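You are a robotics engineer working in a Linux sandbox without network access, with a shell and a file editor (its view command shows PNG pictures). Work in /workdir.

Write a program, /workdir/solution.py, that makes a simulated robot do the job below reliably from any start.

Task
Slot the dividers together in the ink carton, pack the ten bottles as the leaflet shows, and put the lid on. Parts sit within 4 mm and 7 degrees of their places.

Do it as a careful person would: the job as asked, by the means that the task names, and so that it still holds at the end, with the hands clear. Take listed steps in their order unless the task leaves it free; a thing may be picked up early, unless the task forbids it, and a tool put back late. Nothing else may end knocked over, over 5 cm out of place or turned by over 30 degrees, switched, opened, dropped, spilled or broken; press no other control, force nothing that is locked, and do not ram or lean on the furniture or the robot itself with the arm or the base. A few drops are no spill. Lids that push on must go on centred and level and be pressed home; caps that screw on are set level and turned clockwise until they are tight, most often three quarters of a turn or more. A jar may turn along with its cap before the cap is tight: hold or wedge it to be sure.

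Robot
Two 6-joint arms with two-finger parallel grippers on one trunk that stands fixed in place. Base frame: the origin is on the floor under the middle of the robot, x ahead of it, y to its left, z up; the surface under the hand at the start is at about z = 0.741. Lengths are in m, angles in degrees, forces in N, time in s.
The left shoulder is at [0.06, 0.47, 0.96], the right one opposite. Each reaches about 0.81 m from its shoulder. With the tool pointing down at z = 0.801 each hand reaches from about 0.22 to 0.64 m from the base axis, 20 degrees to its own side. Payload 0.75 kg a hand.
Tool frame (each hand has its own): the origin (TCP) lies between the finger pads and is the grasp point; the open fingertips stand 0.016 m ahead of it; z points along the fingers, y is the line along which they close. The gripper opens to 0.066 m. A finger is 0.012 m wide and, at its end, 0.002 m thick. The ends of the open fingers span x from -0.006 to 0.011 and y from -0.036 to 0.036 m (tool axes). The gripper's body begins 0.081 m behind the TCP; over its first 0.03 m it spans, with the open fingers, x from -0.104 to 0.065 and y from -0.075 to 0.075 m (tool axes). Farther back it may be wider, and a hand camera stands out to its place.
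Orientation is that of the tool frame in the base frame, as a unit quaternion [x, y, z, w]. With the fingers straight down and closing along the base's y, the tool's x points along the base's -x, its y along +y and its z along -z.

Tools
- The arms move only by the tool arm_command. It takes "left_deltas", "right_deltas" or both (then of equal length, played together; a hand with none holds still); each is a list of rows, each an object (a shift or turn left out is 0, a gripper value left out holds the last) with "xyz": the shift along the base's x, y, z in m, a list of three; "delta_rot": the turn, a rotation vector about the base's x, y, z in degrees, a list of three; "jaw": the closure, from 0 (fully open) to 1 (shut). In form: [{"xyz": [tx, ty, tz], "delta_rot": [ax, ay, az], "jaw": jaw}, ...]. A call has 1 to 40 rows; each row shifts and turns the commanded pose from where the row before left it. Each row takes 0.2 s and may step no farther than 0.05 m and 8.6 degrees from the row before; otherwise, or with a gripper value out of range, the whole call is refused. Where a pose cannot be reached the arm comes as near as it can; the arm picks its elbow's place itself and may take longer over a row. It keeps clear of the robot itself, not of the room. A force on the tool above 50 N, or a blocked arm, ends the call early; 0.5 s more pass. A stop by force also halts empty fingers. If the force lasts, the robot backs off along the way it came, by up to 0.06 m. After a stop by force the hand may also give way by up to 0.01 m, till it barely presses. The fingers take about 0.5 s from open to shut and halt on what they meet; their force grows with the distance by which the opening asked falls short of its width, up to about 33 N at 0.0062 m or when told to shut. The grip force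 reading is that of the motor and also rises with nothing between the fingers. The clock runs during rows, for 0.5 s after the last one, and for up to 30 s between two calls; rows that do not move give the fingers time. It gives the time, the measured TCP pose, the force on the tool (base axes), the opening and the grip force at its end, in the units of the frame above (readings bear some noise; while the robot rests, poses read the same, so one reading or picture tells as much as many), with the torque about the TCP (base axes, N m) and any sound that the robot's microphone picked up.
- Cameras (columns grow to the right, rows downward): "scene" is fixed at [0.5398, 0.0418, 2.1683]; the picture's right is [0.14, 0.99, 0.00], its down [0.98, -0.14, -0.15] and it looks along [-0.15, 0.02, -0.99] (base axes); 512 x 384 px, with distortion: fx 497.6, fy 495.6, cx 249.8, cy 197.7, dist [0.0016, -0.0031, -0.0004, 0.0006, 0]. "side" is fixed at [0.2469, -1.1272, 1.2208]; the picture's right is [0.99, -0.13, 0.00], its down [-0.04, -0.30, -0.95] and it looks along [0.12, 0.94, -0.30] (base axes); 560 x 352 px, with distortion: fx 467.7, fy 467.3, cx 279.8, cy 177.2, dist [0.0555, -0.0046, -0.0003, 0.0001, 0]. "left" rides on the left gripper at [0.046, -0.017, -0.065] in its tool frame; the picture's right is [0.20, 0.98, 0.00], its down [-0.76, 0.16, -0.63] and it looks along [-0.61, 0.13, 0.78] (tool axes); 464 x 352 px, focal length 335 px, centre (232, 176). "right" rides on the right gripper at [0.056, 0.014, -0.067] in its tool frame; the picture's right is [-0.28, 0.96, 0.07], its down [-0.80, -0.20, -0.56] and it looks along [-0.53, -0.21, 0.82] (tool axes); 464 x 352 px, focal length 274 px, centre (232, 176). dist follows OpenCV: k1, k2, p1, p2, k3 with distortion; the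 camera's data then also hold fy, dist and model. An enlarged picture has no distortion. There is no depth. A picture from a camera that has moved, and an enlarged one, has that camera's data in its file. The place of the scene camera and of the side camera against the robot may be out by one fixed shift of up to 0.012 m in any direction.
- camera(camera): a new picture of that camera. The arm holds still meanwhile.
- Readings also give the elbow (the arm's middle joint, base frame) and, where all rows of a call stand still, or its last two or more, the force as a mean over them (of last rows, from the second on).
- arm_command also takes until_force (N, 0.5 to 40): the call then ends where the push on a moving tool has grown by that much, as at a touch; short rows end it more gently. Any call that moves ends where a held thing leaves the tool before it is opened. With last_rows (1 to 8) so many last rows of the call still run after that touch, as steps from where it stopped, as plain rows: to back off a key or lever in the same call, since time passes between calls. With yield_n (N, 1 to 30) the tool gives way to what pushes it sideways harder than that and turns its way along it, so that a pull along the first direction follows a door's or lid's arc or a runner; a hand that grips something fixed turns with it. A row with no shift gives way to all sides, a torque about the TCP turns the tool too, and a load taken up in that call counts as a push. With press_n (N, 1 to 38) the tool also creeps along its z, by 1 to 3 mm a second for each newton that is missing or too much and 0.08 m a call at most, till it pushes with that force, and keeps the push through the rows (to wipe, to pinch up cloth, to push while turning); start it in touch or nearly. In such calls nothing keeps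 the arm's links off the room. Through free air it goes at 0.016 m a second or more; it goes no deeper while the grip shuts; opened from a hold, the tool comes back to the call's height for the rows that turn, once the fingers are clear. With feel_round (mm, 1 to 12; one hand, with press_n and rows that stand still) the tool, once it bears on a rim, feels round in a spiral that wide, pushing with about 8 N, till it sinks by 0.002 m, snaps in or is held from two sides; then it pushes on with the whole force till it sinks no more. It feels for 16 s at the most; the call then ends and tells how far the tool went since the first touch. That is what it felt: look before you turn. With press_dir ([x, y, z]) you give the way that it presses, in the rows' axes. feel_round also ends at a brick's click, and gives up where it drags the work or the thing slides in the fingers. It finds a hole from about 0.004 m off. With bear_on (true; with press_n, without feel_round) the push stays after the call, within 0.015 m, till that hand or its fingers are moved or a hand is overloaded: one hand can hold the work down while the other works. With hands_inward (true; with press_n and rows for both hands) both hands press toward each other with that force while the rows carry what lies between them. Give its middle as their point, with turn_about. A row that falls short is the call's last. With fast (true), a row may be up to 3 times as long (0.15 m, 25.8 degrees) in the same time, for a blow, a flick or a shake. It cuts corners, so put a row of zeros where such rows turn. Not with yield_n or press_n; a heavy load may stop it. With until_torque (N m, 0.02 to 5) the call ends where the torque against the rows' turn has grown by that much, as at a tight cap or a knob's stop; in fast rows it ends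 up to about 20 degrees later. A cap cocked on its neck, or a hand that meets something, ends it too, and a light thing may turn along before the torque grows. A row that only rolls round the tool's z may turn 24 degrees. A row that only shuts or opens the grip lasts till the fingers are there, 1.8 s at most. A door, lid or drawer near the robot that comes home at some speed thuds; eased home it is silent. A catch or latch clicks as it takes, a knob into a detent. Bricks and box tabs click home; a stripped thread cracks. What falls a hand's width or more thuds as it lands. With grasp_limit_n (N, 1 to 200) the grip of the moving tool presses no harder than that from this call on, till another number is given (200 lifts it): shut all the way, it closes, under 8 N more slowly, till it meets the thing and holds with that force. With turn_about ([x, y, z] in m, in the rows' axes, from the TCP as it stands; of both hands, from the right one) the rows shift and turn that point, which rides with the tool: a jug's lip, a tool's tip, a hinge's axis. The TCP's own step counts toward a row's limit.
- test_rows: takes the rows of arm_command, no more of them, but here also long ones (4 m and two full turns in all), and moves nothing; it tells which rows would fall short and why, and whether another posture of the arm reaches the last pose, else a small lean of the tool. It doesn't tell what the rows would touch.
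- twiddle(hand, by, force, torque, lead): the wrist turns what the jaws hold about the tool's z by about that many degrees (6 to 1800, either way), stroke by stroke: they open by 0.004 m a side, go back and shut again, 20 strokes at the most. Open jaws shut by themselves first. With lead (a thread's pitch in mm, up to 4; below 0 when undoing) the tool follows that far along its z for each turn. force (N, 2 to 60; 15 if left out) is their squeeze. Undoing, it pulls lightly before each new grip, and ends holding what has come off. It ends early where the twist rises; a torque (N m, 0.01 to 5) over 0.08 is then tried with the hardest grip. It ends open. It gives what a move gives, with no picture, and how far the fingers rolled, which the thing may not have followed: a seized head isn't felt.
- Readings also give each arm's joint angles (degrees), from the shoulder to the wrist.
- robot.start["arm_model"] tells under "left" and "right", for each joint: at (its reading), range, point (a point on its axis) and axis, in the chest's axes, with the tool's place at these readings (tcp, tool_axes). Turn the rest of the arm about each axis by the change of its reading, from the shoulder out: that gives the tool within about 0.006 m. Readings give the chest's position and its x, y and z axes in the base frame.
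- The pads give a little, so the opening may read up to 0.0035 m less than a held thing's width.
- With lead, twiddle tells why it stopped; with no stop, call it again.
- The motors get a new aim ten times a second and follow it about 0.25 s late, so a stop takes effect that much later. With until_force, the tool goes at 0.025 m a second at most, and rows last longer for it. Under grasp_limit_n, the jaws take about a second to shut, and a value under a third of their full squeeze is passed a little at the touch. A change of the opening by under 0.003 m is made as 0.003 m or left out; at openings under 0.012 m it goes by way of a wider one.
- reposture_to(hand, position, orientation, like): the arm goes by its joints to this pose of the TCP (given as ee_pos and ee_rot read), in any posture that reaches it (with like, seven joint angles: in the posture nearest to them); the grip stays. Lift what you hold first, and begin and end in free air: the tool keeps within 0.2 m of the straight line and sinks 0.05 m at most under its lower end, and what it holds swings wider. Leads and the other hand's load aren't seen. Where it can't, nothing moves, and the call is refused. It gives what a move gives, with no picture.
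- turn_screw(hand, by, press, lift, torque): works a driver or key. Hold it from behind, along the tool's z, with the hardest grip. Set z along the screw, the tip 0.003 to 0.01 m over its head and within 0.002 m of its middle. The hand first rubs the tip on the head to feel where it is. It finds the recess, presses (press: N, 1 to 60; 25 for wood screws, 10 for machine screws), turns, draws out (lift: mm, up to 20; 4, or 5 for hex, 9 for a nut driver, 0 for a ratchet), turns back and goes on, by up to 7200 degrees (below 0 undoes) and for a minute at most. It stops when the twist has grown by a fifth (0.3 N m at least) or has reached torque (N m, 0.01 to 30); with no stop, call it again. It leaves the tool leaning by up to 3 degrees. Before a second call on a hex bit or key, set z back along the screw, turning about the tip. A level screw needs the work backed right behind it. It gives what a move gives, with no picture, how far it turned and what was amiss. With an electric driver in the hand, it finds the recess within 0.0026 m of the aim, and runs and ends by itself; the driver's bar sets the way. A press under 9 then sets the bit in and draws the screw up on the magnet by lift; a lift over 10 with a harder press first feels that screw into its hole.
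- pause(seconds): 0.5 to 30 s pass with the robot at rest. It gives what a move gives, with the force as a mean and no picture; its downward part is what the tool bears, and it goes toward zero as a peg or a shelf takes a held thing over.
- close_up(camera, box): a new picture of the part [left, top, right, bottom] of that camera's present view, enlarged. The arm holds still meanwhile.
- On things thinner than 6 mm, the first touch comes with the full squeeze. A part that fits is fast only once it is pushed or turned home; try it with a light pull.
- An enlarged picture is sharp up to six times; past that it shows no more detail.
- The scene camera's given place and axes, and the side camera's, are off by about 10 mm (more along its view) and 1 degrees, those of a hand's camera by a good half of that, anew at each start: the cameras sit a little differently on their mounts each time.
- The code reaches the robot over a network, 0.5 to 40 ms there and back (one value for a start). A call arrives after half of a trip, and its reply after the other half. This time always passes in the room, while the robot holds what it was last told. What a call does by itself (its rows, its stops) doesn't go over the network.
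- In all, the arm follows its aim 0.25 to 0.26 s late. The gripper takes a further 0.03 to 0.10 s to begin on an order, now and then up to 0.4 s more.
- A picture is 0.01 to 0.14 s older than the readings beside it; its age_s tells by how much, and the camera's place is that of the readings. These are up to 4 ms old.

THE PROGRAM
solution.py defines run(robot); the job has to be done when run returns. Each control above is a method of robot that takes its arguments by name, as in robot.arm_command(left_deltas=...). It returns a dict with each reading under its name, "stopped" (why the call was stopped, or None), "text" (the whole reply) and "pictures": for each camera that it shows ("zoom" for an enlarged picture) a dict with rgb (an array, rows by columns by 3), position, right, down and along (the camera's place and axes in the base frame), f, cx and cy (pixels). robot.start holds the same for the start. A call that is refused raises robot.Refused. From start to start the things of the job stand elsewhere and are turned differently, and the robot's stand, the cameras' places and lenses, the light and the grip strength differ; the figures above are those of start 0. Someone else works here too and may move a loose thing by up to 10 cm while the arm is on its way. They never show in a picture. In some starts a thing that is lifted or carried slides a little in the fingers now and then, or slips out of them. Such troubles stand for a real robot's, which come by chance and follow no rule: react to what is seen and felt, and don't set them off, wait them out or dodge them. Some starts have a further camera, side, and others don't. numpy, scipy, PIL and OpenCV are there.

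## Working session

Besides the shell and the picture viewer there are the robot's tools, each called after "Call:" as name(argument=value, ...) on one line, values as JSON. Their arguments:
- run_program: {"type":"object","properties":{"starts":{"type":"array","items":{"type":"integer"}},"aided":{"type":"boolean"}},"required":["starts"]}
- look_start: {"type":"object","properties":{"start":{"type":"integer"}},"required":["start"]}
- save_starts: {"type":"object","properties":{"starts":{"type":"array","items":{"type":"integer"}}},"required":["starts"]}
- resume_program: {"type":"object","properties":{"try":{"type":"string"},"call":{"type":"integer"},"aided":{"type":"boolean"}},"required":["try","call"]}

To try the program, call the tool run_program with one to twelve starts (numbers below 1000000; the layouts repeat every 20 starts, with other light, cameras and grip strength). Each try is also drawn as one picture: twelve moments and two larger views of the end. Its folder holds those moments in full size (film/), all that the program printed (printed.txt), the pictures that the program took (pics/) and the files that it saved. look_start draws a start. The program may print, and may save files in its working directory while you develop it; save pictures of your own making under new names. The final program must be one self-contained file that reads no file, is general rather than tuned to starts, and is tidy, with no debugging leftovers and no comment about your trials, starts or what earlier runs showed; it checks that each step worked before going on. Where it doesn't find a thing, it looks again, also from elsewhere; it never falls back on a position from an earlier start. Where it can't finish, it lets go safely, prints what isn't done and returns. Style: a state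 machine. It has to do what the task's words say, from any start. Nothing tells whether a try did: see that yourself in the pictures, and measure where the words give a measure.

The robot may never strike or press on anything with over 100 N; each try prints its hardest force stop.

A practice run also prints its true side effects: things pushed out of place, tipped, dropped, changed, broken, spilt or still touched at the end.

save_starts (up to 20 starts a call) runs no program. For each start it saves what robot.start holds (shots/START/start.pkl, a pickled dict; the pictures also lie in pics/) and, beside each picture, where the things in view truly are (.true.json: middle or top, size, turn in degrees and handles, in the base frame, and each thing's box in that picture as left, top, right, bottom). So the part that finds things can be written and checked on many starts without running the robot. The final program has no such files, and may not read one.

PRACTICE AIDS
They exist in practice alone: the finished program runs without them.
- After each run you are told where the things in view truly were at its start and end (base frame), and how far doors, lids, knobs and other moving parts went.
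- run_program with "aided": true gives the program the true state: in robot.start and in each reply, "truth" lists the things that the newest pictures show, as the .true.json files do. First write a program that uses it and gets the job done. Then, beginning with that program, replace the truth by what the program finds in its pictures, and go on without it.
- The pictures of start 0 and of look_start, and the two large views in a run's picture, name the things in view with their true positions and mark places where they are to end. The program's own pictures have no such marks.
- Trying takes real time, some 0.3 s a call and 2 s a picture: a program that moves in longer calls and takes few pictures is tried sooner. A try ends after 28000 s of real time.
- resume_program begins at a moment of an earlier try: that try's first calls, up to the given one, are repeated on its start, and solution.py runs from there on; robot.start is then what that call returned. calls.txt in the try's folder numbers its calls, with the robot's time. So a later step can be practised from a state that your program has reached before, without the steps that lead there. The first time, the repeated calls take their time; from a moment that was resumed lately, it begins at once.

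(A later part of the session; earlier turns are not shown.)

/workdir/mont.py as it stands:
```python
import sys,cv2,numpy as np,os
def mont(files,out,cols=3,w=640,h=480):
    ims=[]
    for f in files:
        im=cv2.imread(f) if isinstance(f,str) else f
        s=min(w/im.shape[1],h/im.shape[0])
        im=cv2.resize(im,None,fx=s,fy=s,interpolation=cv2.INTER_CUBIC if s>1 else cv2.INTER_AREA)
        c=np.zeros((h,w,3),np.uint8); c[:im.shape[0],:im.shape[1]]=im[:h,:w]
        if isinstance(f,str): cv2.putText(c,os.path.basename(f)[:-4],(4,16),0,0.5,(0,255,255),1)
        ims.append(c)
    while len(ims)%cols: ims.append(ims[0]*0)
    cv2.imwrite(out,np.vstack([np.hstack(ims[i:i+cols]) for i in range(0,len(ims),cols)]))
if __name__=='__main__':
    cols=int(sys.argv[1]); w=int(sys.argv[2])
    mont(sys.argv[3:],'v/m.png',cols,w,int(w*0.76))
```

View /workdir/v/m.png

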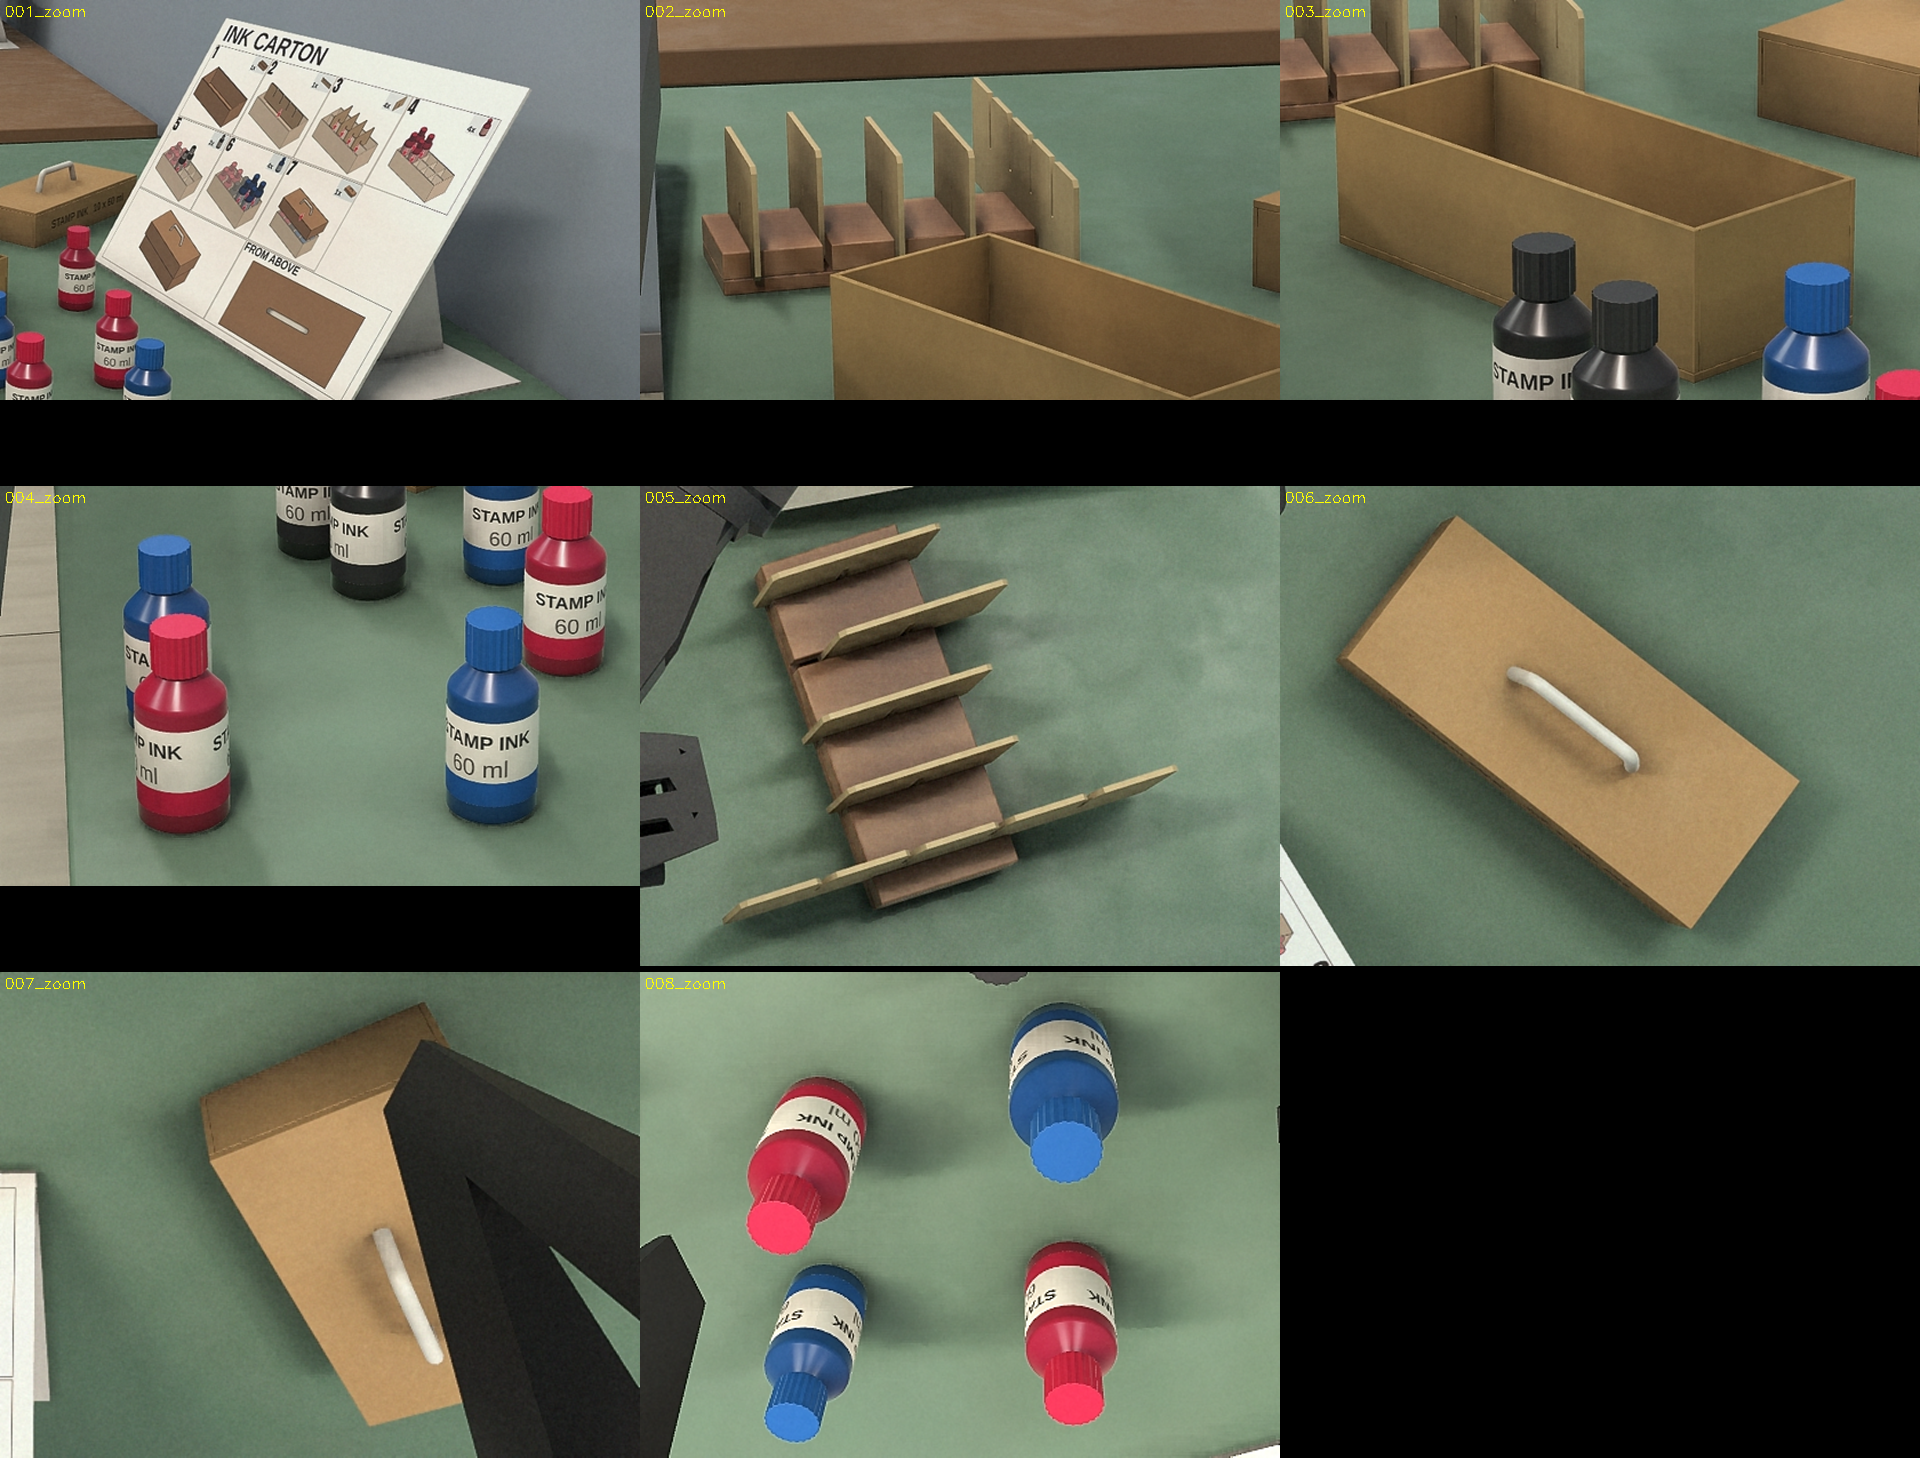

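```bash
cd /workdir && cat > solution.py <<'E'
import numpy as np, pickle, time
def run(robot):
    for cam,box in [('scene',[195,25,365,135]),('scene',[195,35,280,99]),('scene',[275,35,360,99]),('scene',[195,70,280,134]),('scene',[275,70,360,134])]:
        r=robot.close_up(camera=cam,box=box)
    r=robot.arm_command(left_deltas=[{'xyz':[0,0.04,0]}]*10)
    r=robot.camera(camera='scene')
    r=robot.camera(camera='side')
E
```

```text
(no output)
```

Call:
run_program(starts=[13])

```text
start 13: the program ran to its end; ended at 3 s after 8 calls; force stops 0; side effects: none; picture: runs/003_start13/film.png
truly, at the start (base frame, m): ink carton middle [0.392, 0.036, 0.78], turned -97.0 degrees; long divider middle [0.337, 0.302, 0.785], turned 78.0 degrees; short divider middle [0.197, 0.332, 0.785], turned 78.0 degrees; short divider middle [0.232, 0.325, 0.785], turned 78.0 degrees; short divider middle [0.267, 0.317, 0.785], turned 78.0 degrees; short divider middle [0.302, 0.31, 0.785], turned 78.0 degrees; ink bottle middle [0.351, -0.208, 0.791], turned 98.0 degrees; ink bottle middle [0.366, -0.4, 0.791], turned -11.0 degrees; ink bottle middle [0.54, -0.043, 0.791], turned -41.0 degrees; ink bottle middle [0.436, -0.159, 0.791], turned 4.0 degrees; ink bottle middle [0.463, -0.324, 0.791], turned 136.0 degrees; ink bottle middle [0.287, -0.267, 0.791], turned -45.0 degrees; ink bottle middle [0.407, -0.246, 0.791], turned -79.0 degrees; ink bottle middle [0.264, -0.008, 0.791], turned 32.0 degrees; ink bottle middle [0.455, -0.556, 0.791], turned 171.0 degrees; ink bottle middle [0.532, -0.204, 0.791], turned -142.0 degrees
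truly, at the end (base frame, m): ink carton middle [0.392, 0.036, 0.78], turned -97.0 degrees; long divider middle [0.337, 0.302, 0.785], turned 78.0 degrees; short divider middle [0.197, 0.332, 0.785], turned 78.0 degrees; short divider middle [0.232, 0.325, 0.785], turned 78.0 degrees; short divider middle [0.267, 0.317, 0.785], turned 78.0 degrees; short divider middle [0.302, 0.31, 0.785], turned 78.0 degrees; ink bottle middle [0.351, -0.208, 0.791], turned 98.0 degrees; ink bottle middle [0.366, -0.4, 0.791], turned -11.0 degrees; ink bottle middle [0.54, -0.043, 0.791], turned -41.0 degrees; ink bottle middle [0.436, -0.159, 0.791], turned 4.0 degrees; ink bottle middle [0.463, -0.324, 0.791], turned 136.0 degrees; ink bottle middle [0.287, -0.267, 0.791], turned -45.0 degrees; ink bottle middle [0.407, -0.246, 0.791], turned -79.0 degrees; ink bottle middle [0.264, -0.008, 0.791], turned 32.0 degrees; ink bottle middle [0.455, -0.556, 0.791], turned 171.0 degrees; ink bottle middle [0.532, -0.204, 0.791], turned -142.0 degrees
```

```bash
cd /workdir && python3 mont.py 2 900 runs/003_start13/pics/00[2-5]_zoom.png;  cp v/m.png v/m2.png; python3 mont.py 4 480 shots/{0,1,2,3,4,5,6,7,8,9,10,11}/pics/000_side.png
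```

```text
(no output)
```

View /workdir/v/m2.png

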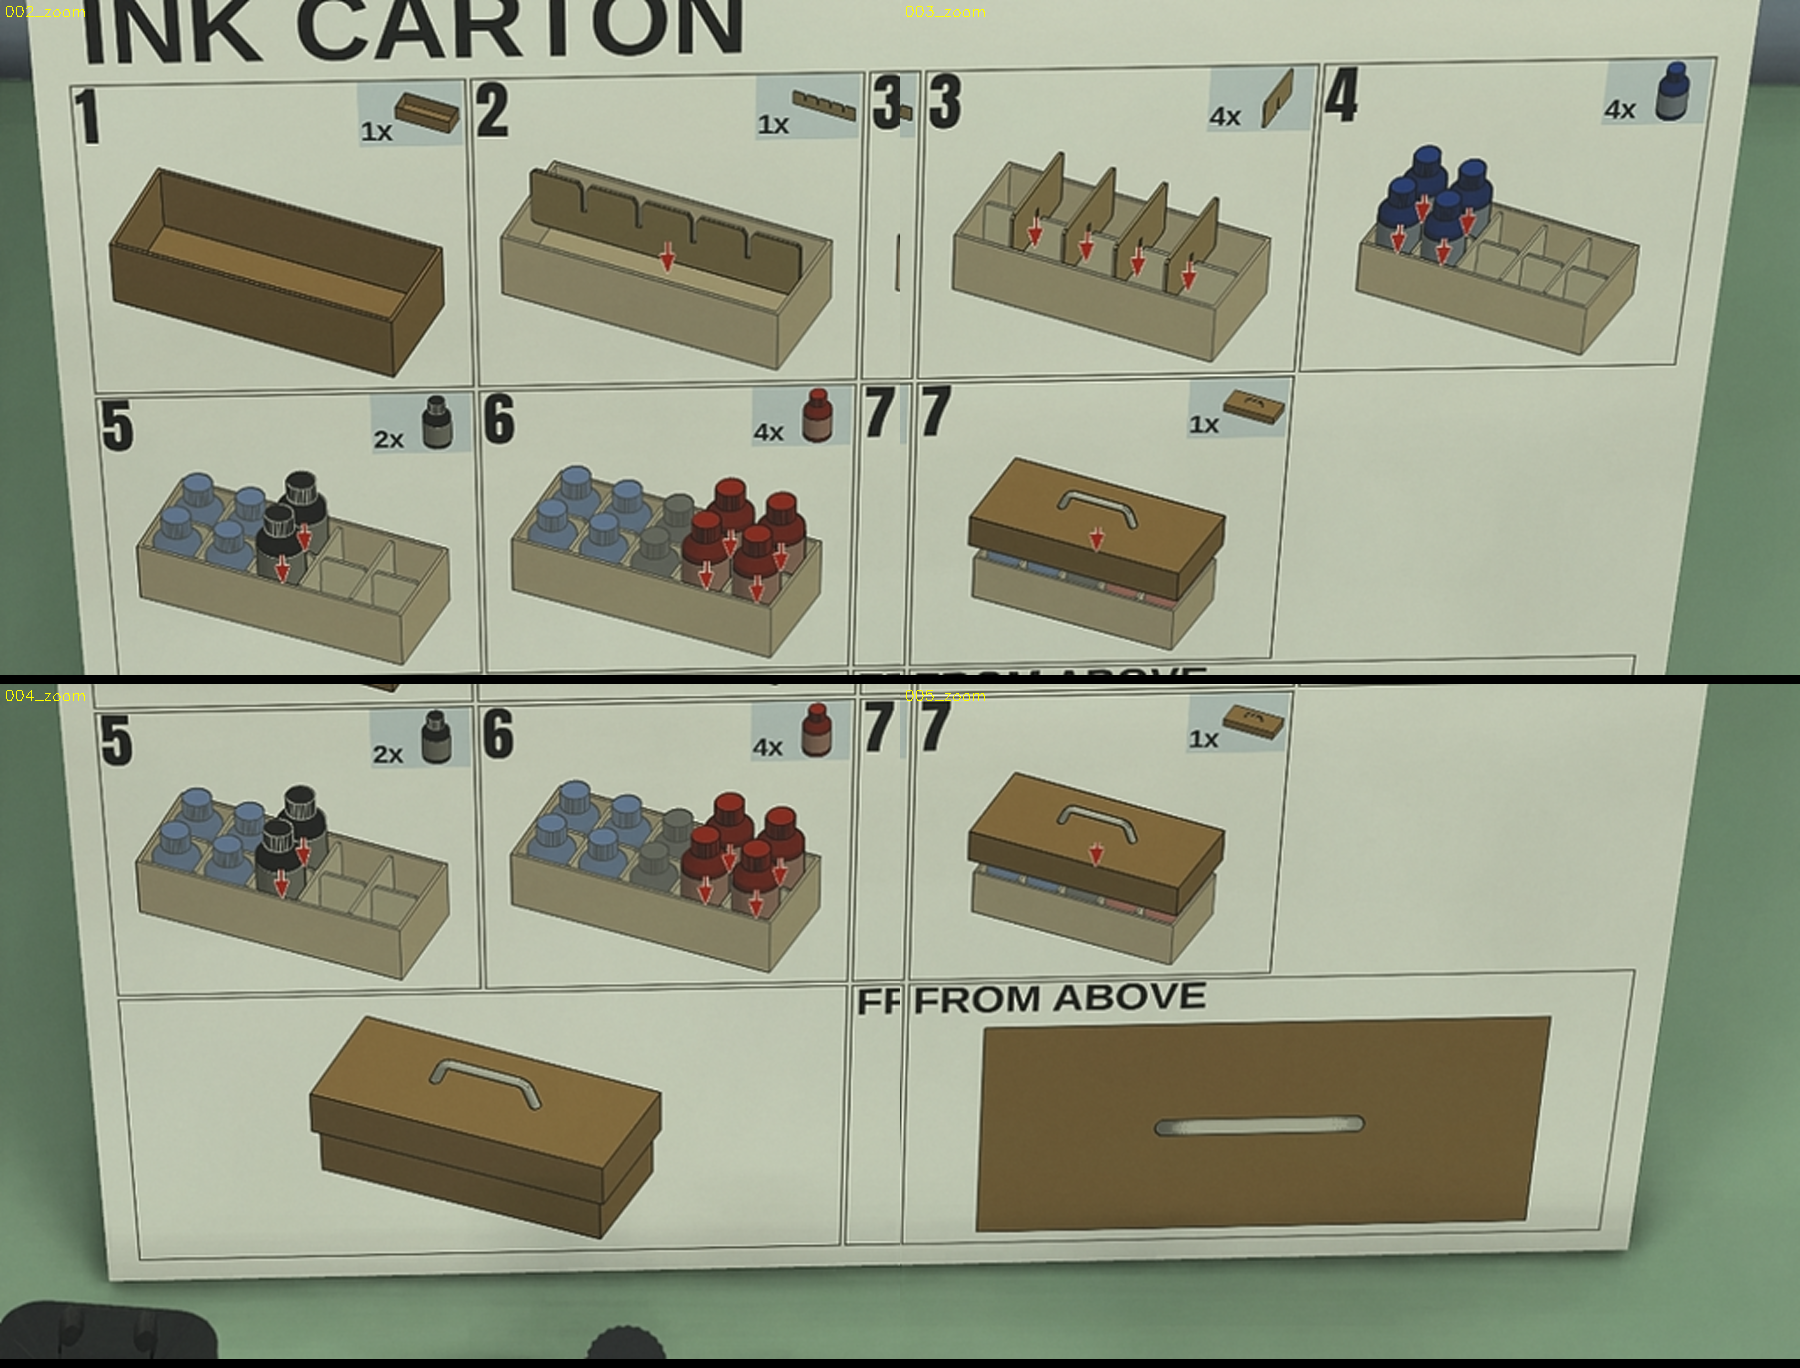

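View /workdir/v/m.png

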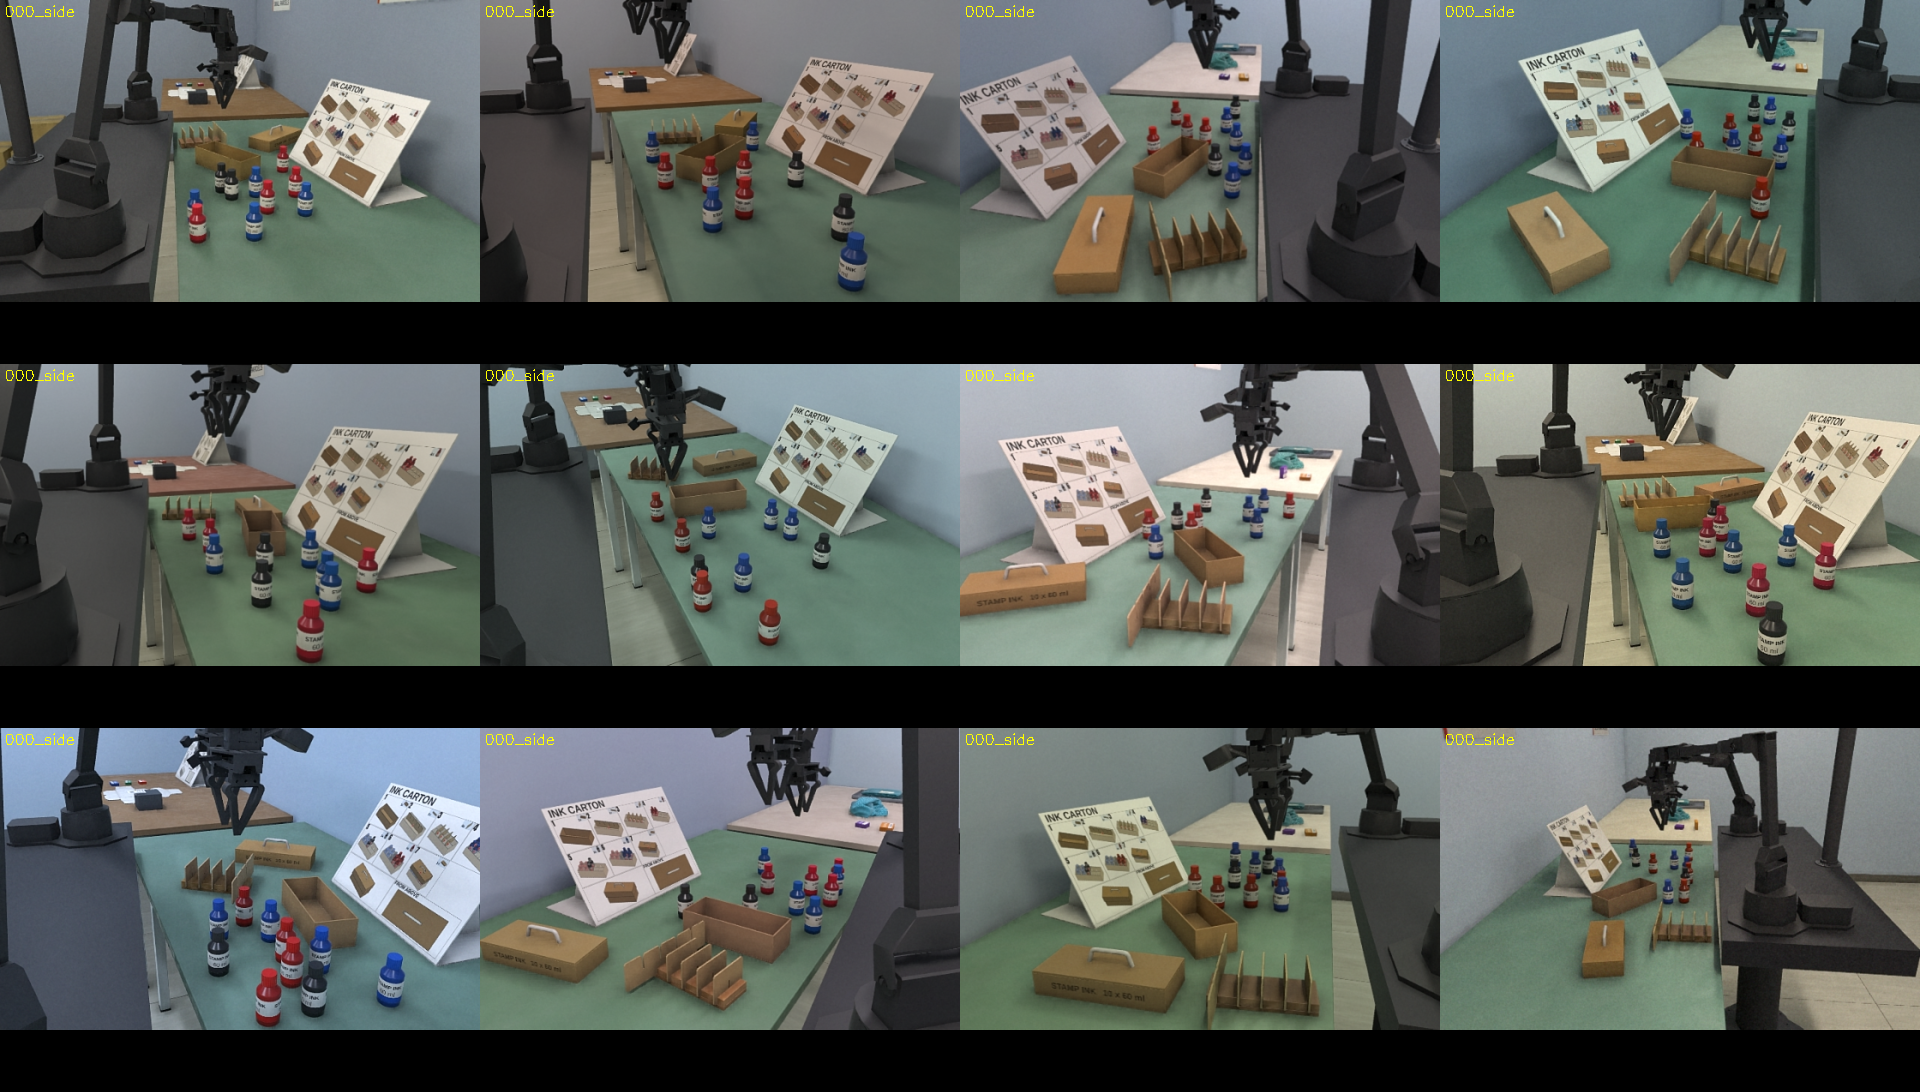

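```bash
cd /workdir && cat > solution.py <<'E'
import numpy as np, pickle, time, os, sys
from scipy.spatial.transform import Rotation as Ro
def run(robot):
    print(os.getcwd(), os.listdir('.'), os.cpu_count())
    def show(tag,r):
        print(tag, r['time'], r['left_ee_pos'], r['left_ee_rot'], r['left_joint angles'], r['left_force'], r['stopped'])
    show('start',robot.start)
    t=time.time()
    r=robot.arm_command(left_deltas=[{'xyz':[0,0.02,-0.02]}]*5); show('move',r)
    for i in range(3):
        r=robot.arm_command(left_deltas=[{'xyz':[0,0,0]}]); show('zero',r)
    r=robot.pause(seconds=3); show('pause',r)
    for ax in range(3):
      for sg in (1,-1):
        for i in range(10):
            d=[0,0,0]; d[ax]=sg*0.001
            r=robot.arm_command(left_deltas=[{'xyz':d}]); show(str(d),r)
    print(time.time()-t)
    t=time.time(); a=np.random.rand(1000,1000); a@a; print(time.time()-t)
E
```

```text
(no output)
```

Call:
run_program(starts=[0])

```text
start 0: the program ran to its end; ended at 52 s after 65 calls; force stops 0; side effects: none; picture: runs/004_start0/film.png
truly, at the start (base frame, m): ink carton middle [0.364, 0.111, 0.773], turned 127.0 degrees; long divider middle [0.363, 0.404, 0.778], turned 99.0 degrees; short divider middle [0.223, 0.381, 0.778], turned 99.0 degrees; short divider middle [0.254, 0.407, 0.778], turned 100.0 degrees; short divider middle [0.293, 0.392, 0.778], turned 99.0 degrees; short divider middle [0.328, 0.398, 0.778], turned 99.0 degrees; ink bottle middle [0.543, 0.066, 0.784], turned -74.0 degrees; ink bottle middle [0.256, -0.331, 0.784], turned 19.0 degrees; ink bottle middle [0.332, -0.07, 0.784], turned -104.0 degrees; ink bottle middle [0.424, -0.113, 0.784], turned -79.0 degrees; ink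 bottle middle [0.53, -0.238, 0.784], turned 69.0 degrees; ink bottle middle [0.437, -0.214, 0.784], turned -76.0 degrees; ink bottle middle [0.534, -0.125, 0.784], turned -100.0 degrees; ink bottle middle [0.355, -0.122, 0.784], turned -165.0 degrees; ink bottle middle [0.252, -0.251, 0.784], turned -95.0 degrees; ink bottle middle [0.382, -0.339, 0.784], turned -117.0 degrees
truly, at the end (base frame, m): ink carton middle [0.364, 0.111, 0.773], turned 127.0 degrees; long divider middle [0.363, 0.404, 0.778], turned 99.0 degrees; short divider middle [0.223, 0.381, 0.778], turned 99.0 degrees; short divider middle [0.254, 0.407, 0.778], turned 100.0 degrees; short divider middle [0.293, 0.392, 0.778], turned 99.0 degrees; short divider middle [0.328, 0.398, 0.778], turned 99.0 degrees; ink bottle middle [0.543, 0.066, 0.784], turned -74.0 degrees; ink bottle middle [0.256, -0.331, 0.784], turned 19.0 degrees; ink bottle middle [0.332, -0.07, 0.784], turned -104.0 degrees; ink bottle middle [0.424, -0.113, 0.784], turned -79.0 degrees; ink bottle middle [0.53, -0.238, 0.784], turned 69.0 degrees; ink bottle middle [0.437, -0.214, 0.784], turned -76.0 degrees; ink bottle middle [0.534, -0.125, 0.784], turned -100.0 degrees; ink bottle middle [0.355, -0.122, 0.784], turned -165.0 degrees; ink bottle middle [0.252, -0.251, 0.784], turned -95.0 degrees; ink bottle middle [0.382, -0.339, 0.784], turned -117.0 degrees
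one
[0, 0, 0.001] 39.0 [0.3752, 0.2799, 0.887] [-0.001, 1.0, 0.007, -0.01] [31.1, 11.2, 0.0, 110.0, 0.0, 60.2, 31.1] [-3.8, 2.5, -3.9] None
[0, 0, 0.001] 39.7 [0.3749, 0.2802, 0.8874] [-0.001, 1.0, 0.008, -0.011] [31.1, 11.2, 0.0, 110.0, 0.0, 60.4, 31.1] [-2.9, 1.0, -4.9] None
[0, 0, 0.001] 40.5 [0.3749, 0.2802, 0.8874] [-0.001, 1.0, 0.008, -0.011] [31.1, 11.2, 0.0, 110.0, 0.0, 60.4, 31.1] [-1.6, 2.2, -4.3] None
[0, 0, 0.001] 41.2 [0.3757, 0.28, 0.8888] [-0.001, 1.0, 0.007, -0.011] [31.1, 11.2, 0.0, 109.7, 0.0, 60.6, 31.1] [-2.3, 1.7, -4.9] None
[0, 0, 0.001] 41.9 [0.3753, 0.2802, 0.8889] [-0.001, 1.0, 0.008, -0.012] [31.1, 11.2, 0.0, 109.7, 0.0, 60.8, 31.1] [-2.4, 1.1, -4.9] None
[0, 0, 0.001] 42.7 [0.3754, 0.28, 0.8897] [-0.001, 1.0, 0.009, -0.013] [31.1, 11.2, 0.0, 109.5, 0.0, 61.2, 31.1] [-1.6, 1.3, -5.8] None
[0, 0, 0.001] 43.4 [0.3756, 0.2799, 0.8899] [-0.001, 1.0, 0.009, -0.013] [31.1, 11.2, 0.0, 109.4, 0.0, 61.2, 31.1] [-0.8, 0.3, -6.2] None
[0, 0, 0.001] 44.1 [0.375, 0.2803, 0.8899] [-0.001, 1.0, 0.009, -0.015] [31.1, 11.2, 0.0, 109.4, 0.0, 61.4, 31.1] [-0.8, 0.4, -6.4] None
[0, 0, -0.001] 44.9 [0.375, 0.2803, 0.8899] [-0.001, 1.0, 0.009, -0.015] [31.1, 11.2, 0.0, 109.4, 0.0, 61.4, 31.1] [-1.2, -0.1, -6.7] None
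[0, 0, -0.001] 45.6 [0.375, 0.2803, 0.89] [-0.001, 1.0, 0.009, -0.015] [31.1, 11.2, 0.0, 109.4, 0.0, 61.4, 31.1] [-0.4, -0.3, -4.7] None
[0, 0, -0.001] 46.4 [0.375, 0.2803, 0.89] [-0.001, 1.0, 0.009, -0.015] [31.1, 11.2, 0.0, 109.4, 0.0, 61.4, 31.1] [4.0, -2.3, -2.6] None
[0, 0, -0.001] 47.1 [0.3758, 0.2798, 0.89] [-0.001, 1.0, 0.008, -0.012] [31.1, 11.2, 0.0, 109.4, 0.0, 61.1, 31.1] [3.7, -2.9, -1.5] None
[0, 0, -0.001] 47.8 [0.3765, 0.2795, 0.8903] [-0.001, 1.0, 0.007, -0.011] [31.1, 11.2, 0.0, 109.4, 0.0, 61.0, 31.1] [0.8, -0.6, -1.9] None
[0, 0, -0.001] 48.6 [0.377, 0.279, 0.89] [-0.001, 1.0, 0.006, -0.01] [31.1, 11.2, 0.0, 109.4, 0.0, 60.8, 31.1] [3.2, -2.3, 0.3] None
[0, 0, -0.001] 49.3 [0.3775, 0.2788, 0.8902] [0.0, 1.0, 0.005, -0.009] [31.1, 11.2, 0.0, 109.4, 0.0, 60.6, 31.1] [4.7, -2.1, 0.2] None
[0, 0, -0.001] 50.0 [0.3778, 0.2786, 0.8903] [0.0, 1.0, 0.005, -0.008] [31.1, 11.2, 0.0, 109.4, 0.0, 60.4, 31.1] [3.7, -1.5, 0.4] None
[0, 0, -0.001] 50.8 [0.378, 0.2785, 0.8898] [0.0, 1.0, 0.004, -0.007] [31.1, 11.2, 0.0, 109.5, 0.0, 60.2, 31.1] [5.0, -2.9, 1.6] None
[0, 0, -0.001] 51.5 [0.3785, 0.2782, 0.8893] [0.0, 1.0, 0.003, -0.005] [31.1, 11.2, 0.0, 109.6, 0.0, 59.9, 31.1] [4.7, -2.6, 2.2] None
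21.311140298843384
0.04094123840332031
```

```bash
cd /workdir && cat runs/004*/printed.txt
```

```text
/workdir/runs/004_start0 ['.link', 'solution.py', 'printed.txt', 'pics'] 2
start 0.0 [0.3788, 0.1777, 0.9871] [0.001, 1.0, 0.005, -0.005] [42.5, 15.8, 0.0, 83.0, 0.0, 82.1, 42.4] [0.1, 0.6, -0.8] None
move 1.6 [0.3762, 0.2774, 0.884] [0.0, 1.0, 0.009, -0.013] [31.3, 12.1, 0.0, 109.5, 0.0, 60.2, 31.2] [10.3, -5.3, -0.9] None
zero 2.3 [0.376, 0.2781, 0.8835] [0.0, 1.0, 0.008, -0.013] [31.3, 12.1, 0.0, 109.7, 0.0, 60.1, 31.2] [8.4, -6.9, -1.5] None
zero 3.0 [0.376, 0.2781, 0.8835] [0.0, 1.0, 0.008, -0.013] [31.3, 12.1, 0.0, 109.7, 0.0, 60.1, 31.2] [8.3, -6.4, -1.9] None
zero 3.8 [0.376, 0.2781, 0.8835] [0.0, 1.0, 0.008, -0.013] [31.3, 12.1, 0.0, 109.7, 0.0, 60.1, 31.2] [8.7, -6.0, -1.1] None
pause 7.3 [0.376, 0.2781, 0.8835] [0.0, 1.0, 0.008, -0.013] [31.3, 12.1, 0.0, 109.7, 0.0, 60.1, 31.2] [9.3, -7.1, -1.3] None
[0.001, 0, 0] 8.0 [0.3763, 0.2785, 0.8835] [0.0, 1.0, 0.008, -0.013] [31.2, 12.1, 0.0, 109.6, 0.0, 60.1, 31.1] [5.0, -3.3, -2.3] None
[0.001, 0, 0] 8.8 [0.3763, 0.2785, 0.8835] [0.0, 1.0, 0.008, -0.013] [31.2, 12.1, 0.0, 109.6, 0.0, 60.1, 31.1] [0.3, -1.0, -3.6] None
[0.001, 0, 0] 9.5 [0.3771, 0.2794, 0.8837] [0.0, 1.0, 0.008, -0.013] [31.0, 12.1, 0.0, 109.6, 0.0, 60.1, 31.0] [-2.1, 0.3, -3.1] None
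[0.001, 0, 0] 10.2 [0.3779, 0.279, 0.8845] [0.0, 1.0, 0.008, -0.012] [31.0, 12.1, 0.0, 109.5, 0.0, 60.1, 31.0] [-2.3, 2.4, -2.6] None
[0.001, 0, 0] 11.0 [0.3788, 0.2786, 0.8852] [0.0, 1.0, 0.007, -0.011] [31.0, 12.1, 0.0, 109.3, 0.0, 60.1, 30.9] [-4.2, 1.3, -4.1] None
[0.001, 0, 0] 11.7 [0.3803, 0.2792, 0.8855] [0.0, 1.0, 0.006, -0.01] [30.8, 12.1, 0.0, 109.2, 0.0, 60.1, 30.8] [-4.7, 2.1, -3.5] None
[0.001, 0, 0] 12.4 [0.3821, 0.2784, 0.8873] [0.0, 1.0, 0.005, -0.008] [30.8, 12.1, 0.0, 108.8, 0.0, 60.2, 30.7] [-5.5, 2.0, -2.5] None
[0.001, 0, 0] 13.2 [0.3837, 0.2777, 0.8886] [0.0, 1.0, 0.003, -0.006] [30.7, 12.1, 0.0, 108.5, 0.0, 60.2, 30.6] [-6.3, 3.6, -1.6] None
[0.001, 0, 0] 13.9 [0.3838, 0.2779, 0.8886] [0.0, 1.0, 0.003, -0.006] [30.7, 12.1, 0.0, 108.5, 0.0, 60.3, 30.6] [-6.8, 3.3, -2.1] None
[0.001, 0, 0] 14.7 [0.385, 0.2782, 0.8894] [0.0, 1.0, 0.003, -0.005] [30.6, 12.1, 0.0, 108.3, 0.0, 60.3, 30.5] [-6.9, 3.5, -2.7] None
[-0.001, 0, 0] 15.4 [0.385, 0.2783, 0.8894] [0.0, 1.0, 0.003, -0.005] [30.6, 12.1, 0.0, 108.3, 0.0, 60.3, 30.5] [-4.8, 2.2, -1.1] None
[-0.001, 0, 0] 16.1 [0.385, 0.2783, 0.8894] [0.0, 1.0, 0.003, -0.005] [30.6, 12.1, 0.0, 108.3, 0.0, 60.3, 30.5] [1.0, -0.7, -1.1] None
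[-0.001, 0, 0] 16.9 [0.3849, 0.2784, 0.8894] [0.0, 1.0, 0.003, -0.005] [30.6, 12.1, 0.0, 108.3, 0.0, 60.3, 30.5] [0.7, 0.1, -1.7] None
[-0.001, 0, 0] 17.6 [0.3846, 0.2779, 0.8894] [0.0, 1.0, 0.003, -0.005] [30.6, 12.1, 0.0, 108.3, 0.0, 60.3, 30.6] [5.0, -1.7, 1.7] None
[-0.001, 0, 0] 18.3 [0.3835, 0.2783, 0.8884] [0.0, 1.0, 0.004, -0.006] [30.7, 12.1, 0.0, 108.5, 0.0, 60.3, 30.7] [5.3, -3.4, 1.4] None
[-0.001, 0, 0] 19.1 [0.3831, 0.2783, 0.8882] [-0.001, 1.0, 0.004, -0.007] [30.7, 12.1, 0.0, 108.6, 0.0, 60.3, 30.7] [6.4, -2.1, 0.7] None
[-0.001, 0, 0] 19.8 [0.3823, 0.2777, 0.8879] [-0.001, 1.0, 0.004, -0.007] [30.8, 12.1, 0.0, 108.7, 0.0, 60.3, 30.8] [6.3, -3.5, 0.2] None
[-0.001, 0, 0] 20.6 [0.3807, 0.2779, 0.8867] [-0.001, 1.0, 0.006, -0.009] [30.9, 12.1, 0.0, 109.0, 0.0, 60.2, 30.9] [7.4, -3.8, 0.6] None
[-0.001, 0, 0] 21.3 [0.3797, 0.2781, 0.8859] [-0.001, 1.0, 0.006, -0.01] [31.0, 12.1, 0.0, 109.1, 0.0, 60.2, 31.0] [7.8, -3.2, 0.2] None
[-0.001, 0, 0] 22.0 [0.378, 0.279, 0.8844] [-0.001, 1.0, 0.007, -0.011] [31.0, 12.1, 0.0, 109.5, 0.0, 60.1, 31.0] [9.5, -4.4, -1.0] None
[0, 0.001, 0] 22.8 [0.3776, 0.2792, 0.8839] [-0.001, 1.0, 0.008, -0.012] [31.0, 12.1, 0.0, 109.6, 0.0, 60.0, 31.0] [9.3, -5.2, -1.0] None
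[0, 0.001, 0] 23.5 [0.3763, 0.28, 0.8837] [-0.001, 1.0, 0.008, -0.013] [31.0, 11.9, 0.0, 109.9, 0.0, 60.0, 31.0] [8.8, -6.3, -0.8] None
[0, 0.001, 0] 24.2 [0.3758, 0.2802, 0.8835] [0.0, 1.0, 0.008, -0.013] [31.0, 11.8, 0.0, 110.0, 0.0, 60.0, 31.0] [9.1, -6.4, -0.8] None
[0, 0.001, 0] 25.0 [0.3753, 0.2811, 0.8837] [0.0, 1.0, 0.008, -0.013] [30.9, 11.6, 0.0, 110.3, 0.0, 59.9, 30.9] [8.9, -6.5, -1.9] None
[0, 0.001, 0] 25.7 [0.3762, 0.2824, 0.8834] [0.0, 1.0, 0.008, -0.012] [30.7, 11.6, 0.0, 110.3, 0.0, 59.7, 30.7] [7.9, -6.0, -2.6] None
[0, 0.001, 0] 26.4 [0.3759, 0.283, 0.8834] [0.0, 1.0, 0.008, -0.012] [30.6, 11.6, 0.0, 110.4, 0.0, 59.7, 30.6] [9.3, -6.5, -1.9] None
[0, 0.001, 0] 27.2 [0.3762, 0.2836, 0.8835] [0.0, 1.0, 0.008, -0.012] [30.5, 11.6, 0.0, 110.4, 0.0, 59.7, 30.4] [8.7, -5.3, -1.8] None
[0, 0.001, 0] 27.9 [0.3761, 0.2848, 0.8834] [0.0, 1.0, 0.008, -0.012] [30.4, 11.5, 0.0, 110.6, 0.0, 59.7, 30.3] [7.8, -5.6, -3.0] None
[0, 0.001, 0] 28.7 [0.376, 0.2864, 0.8837] [0.001, 1.0, 0.008, -0.013] [30.2, 11.3, 0.0, 110.8, 0.0, 59.7, 30.1] [9.3, -6.2, -1.4] None
[0, 0.001, 0] 29.4 [0.3767, 0.2871, 0.8833] [0.001, 1.0, 0.007, -0.012] [30.1, 11.3, 0.0, 110.8, 0.0, 59.5, 29.9] [8.6, -6.0, -0.3] None
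[0, -0.001, 0] 30.1 [0.3767, 0.2875, 0.8834] [0.001, 1.0, 0.007, -0.011] [30.0, 11.2, 0.0, 110.8, 0.0, 59.5, 29.9] [8.8, -5.8, -1.8] None
[0, -0.001, 0] 30.9 [0.3767, 0.2876, 0.8835] [0.0, 1.0, 0.007, -0.011] [30.0, 11.2, 0.0, 110.8, 0.0, 59.5, 29.9] [6.3, -1.7, -3.3] None
[0, -0.001, 0] 31.6 [0.3765, 0.2872, 0.8835] [0.0, 1.0, 0.007, -0.011] [30.0, 11.2, 0.0, 110.8, 0.0, 59.5, 30.0] [1.6, -0.4, -4.6] None
[0, -0.001, 0] 32.3 [0.3763, 0.2867, 0.8835] [0.0, 1.0, 0.007, -0.011] [30.1, 11.2, 0.0, 110.8, 0.0, 59.5, 30.1] [1.0, 0.2, -4.0] None
[0, -0.001, 0] 33.1 [0.3761, 0.2863, 0.8837] [0.0, 1.0, 0.007, -0.011] [30.2, 11.2, 0.0, 110.8, 0.0, 59.5, 30.2] [-1.4, 2.3, -4.4] None
[0, -0.001, 0] 33.8 [0.376, 0.2852, 0.8845] [0.0, 1.0, 0.007, -0.011] [30.3, 11.2, 0.0, 110.7, 0.0, 59.6, 30.3] [-2.5, 1.9, -3.7] None
[0, -0.001, 0] 34.6 [0.3761, 0.2836, 0.8848] [0.0, 1.0, 0.006, -0.01] [30.5, 11.2, 0.0, 110.6, 0.0, 59.6, 30.5] [-3.5, 2.7, -3.6] None
[0, -0.001, 0] 35.3 [0.3754, 0.2823, 0.8853] [-0.001, 1.0, 0.006, -0.01] [30.8, 11.2, 0.0, 110.5, 0.0, 59.7, 30.8] [-3.4, 3.0, -4.6] None
[0, -0.001, 0] 36.0 [0.3766, 0.2809, 0.8864] [-0.001, 1.0, 0.005, -0.008] [30.9, 11.2, 0.0, 110.2, 0.0, 59.7, 30.9] [-4.9, 3.6, -2.7] None
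[0, -0.001, 0] 36.8 [0.3763, 0.2798, 0.8869] [0.0, 1.0, 0.005, -0.008] [31.0, 11.2, 0.0, 110.2, 0.0, 59.7, 31.1] [-4.4, 3.3, -2.5] None
[0, 0, 0.001] 37.5 [0.3763, 0.2798, 0.8869] [0.0, 1.0, 0.005, -0.008] [31.0, 11.2, 0.0, 110.2, 0.0, 59.7, 31.1] [-4.9, 3.3, -3.0] None
[0, 0, 0.001] 38.2 [0.3755, 0.2798, 0.887] [-0.001, 1.0, 0.006, -0.01] [31.1, 11.2, 0.0, 110.0, 0.0, 60.1, 31.1] [-3.5, 2.9, -4.0] None
[0, 0, 0.001] 39.0 [0.3752, 0.2799, 0.887] [-0.001, 1.0, 0.007, -0.01] [31.1, 11.2, 0.0, 110.0, 0.0, 60.2, 31.1] [-3.8, 2.5, -3.9] None
[0, 0, 0.001] 39.7 [0.3749, 0.2802, 0.8874] [-0.001, 1.0, 0.008, -0.011] [31.1, 11.2, 0.0, 110.0, 0.0, 60.4, 31.1] [-2.9, 1.0, -4.9] None
[0, 0, 0.001] 40.5 [0.3749, 0.2802, 0.8874] [-0.001, 1.0, 0.008, -0.011] [31.1, 11.2, 0.0, 110.0, 0.0, 60.4, 31.1] [-1.6, 2.2, -4.3] None
[0, 0, 0.001] 41.2 [0.3757, 0.28, 0.8888] [-0.001, 1.0, 0.007, -0.011] [31.1, 11.2, 0.0, 109.7, 0.0, 60.6, 31.1] [-2.3, 1.7, -4.9] None
[0, 0, 0.001] 41.9 [0.3753, 0.2802, 0.8889] [-0.001, 1.0, 0.008, -0.012] [31.1, 11.2, 0.0, 109.7, 0.0, 60.8, 31.1] [-2.4, 1.1, -4.9] None
[0, 0, 0.001] 42.7 [0.3754, 0.28, 0.8897] [-0.001, 1.0, 0.009, -0.013] [31.1, 11.2, 0.0, 109.5, 0.0, 61.2, 31.1] [-1.6, 1.3, -5.8] None
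[0, 0, 0.001] 43.4 [0.3756, 0.2799, 0.8899] [-0.001, 1.0, 0.009, -0.013] [31.1, 11.2, 0.0, 109.4, 0.0, 61.2, 31.1] [-0.8, 0.3, -6.2] None
[0, 0, 0.001] 44.1 [0.375, 0.2803, 0.8899] [-0.001, 1.0, 0.009, -0.015] [31.1, 11.2, 0.0, 109.4, 0.0, 61.4, 31.1] [-0.8, 0.4, -6.4] None
[0, 0, -0.001] 44.9 [0.375, 0.2803, 0.8899] [-0.001, 1.0, 0.009, -0.015] [31.1, 11.2, 0.0, 109.4, 0.0, 61.4, 31.1] [-1.2, -0.1, -6.7] None
[0, 0, -0.001] 45.6 [0.375, 0.2803, 0.89] [-0.001, 1.0, 0.009, -0.015] [31.1, 11.2, 0.0, 109.4, 0.0, 61.4, 31.1] [-0.4, -0.3, -4.7] None
[0, 0, -0.001] 46.4 [0.375, 0.2803, 0.89] [-0.001, 1.0, 0.009, -0.015] [31.1, 11.2, 0.0, 109.4, 0.0, 61.4, 31.1] [4.0, -2.3, -2.6] None
[0, 0, -0.001] 47.1 [0.3758, 0.2798, 0.89] [-0.001, 1.0, 0.008, -0.012] [31.1, 11.2, 0.0, 109.4, 0.0, 61.1, 31.1] [3.7, -2.9, -1.5] None
[0, 0, -0.001] 47.8 [0.3765, 0.2795, 0.8903] [-0.001, 1.0, 0.007, -0.011] [31.1, 11.2, 0.0, 109.4, 0.0, 61.0, 31.1] [0.8, -0.6, -1.9] None
[0, 0, -0.001] 48.6 [0.377, 0.279, 0.89] [-0.001, 1.0, 0.006, -0.01] [31.1, 11.2, 0.0, 109.4, 0.0, 60.8, 31.1] [3.2, -2.3, 0.3] None
[0, 0, -0.001] 49.3 [0.3775, 0.2788, 0.8902] [0.0, 1.0, 0.005, -0.009] [31.1, 11.2, 0.0, 109.4, 0.0, 60.6, 31.1] [4.7, -2.1, 0.2] None
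[0, 0, -0.001] 50.0 [0.3778, 0.2786, 0.8903] [0.0, 1.0, 0.005, -0.008] [31.1, 11.2, 0.0, 109.4, 0.0, 60.4, 31.1] [3.7, -1.5, 0.4] None
[0, 0, -0.001] 50.8 [0.378, 0.2785, 0.8898] [0.0, 1.0, 0.004, -0.007] [31.1, 11.2, 0.0, 109.5, 0.0, 60.2, 31.1] [5.0, -2.9, 1.6] None
[0, 0, -0.001] 51.5 [0.3785, 0.2782, 0.8893] [0.0, 1.0, 0.003, -0.005] [31.1, 11.2, 0.0, 109.6, 0.0, 59.9, 31.1] [4.7, -2.6, 2.2] None
21.311140298843384
0.04094123840332031
```

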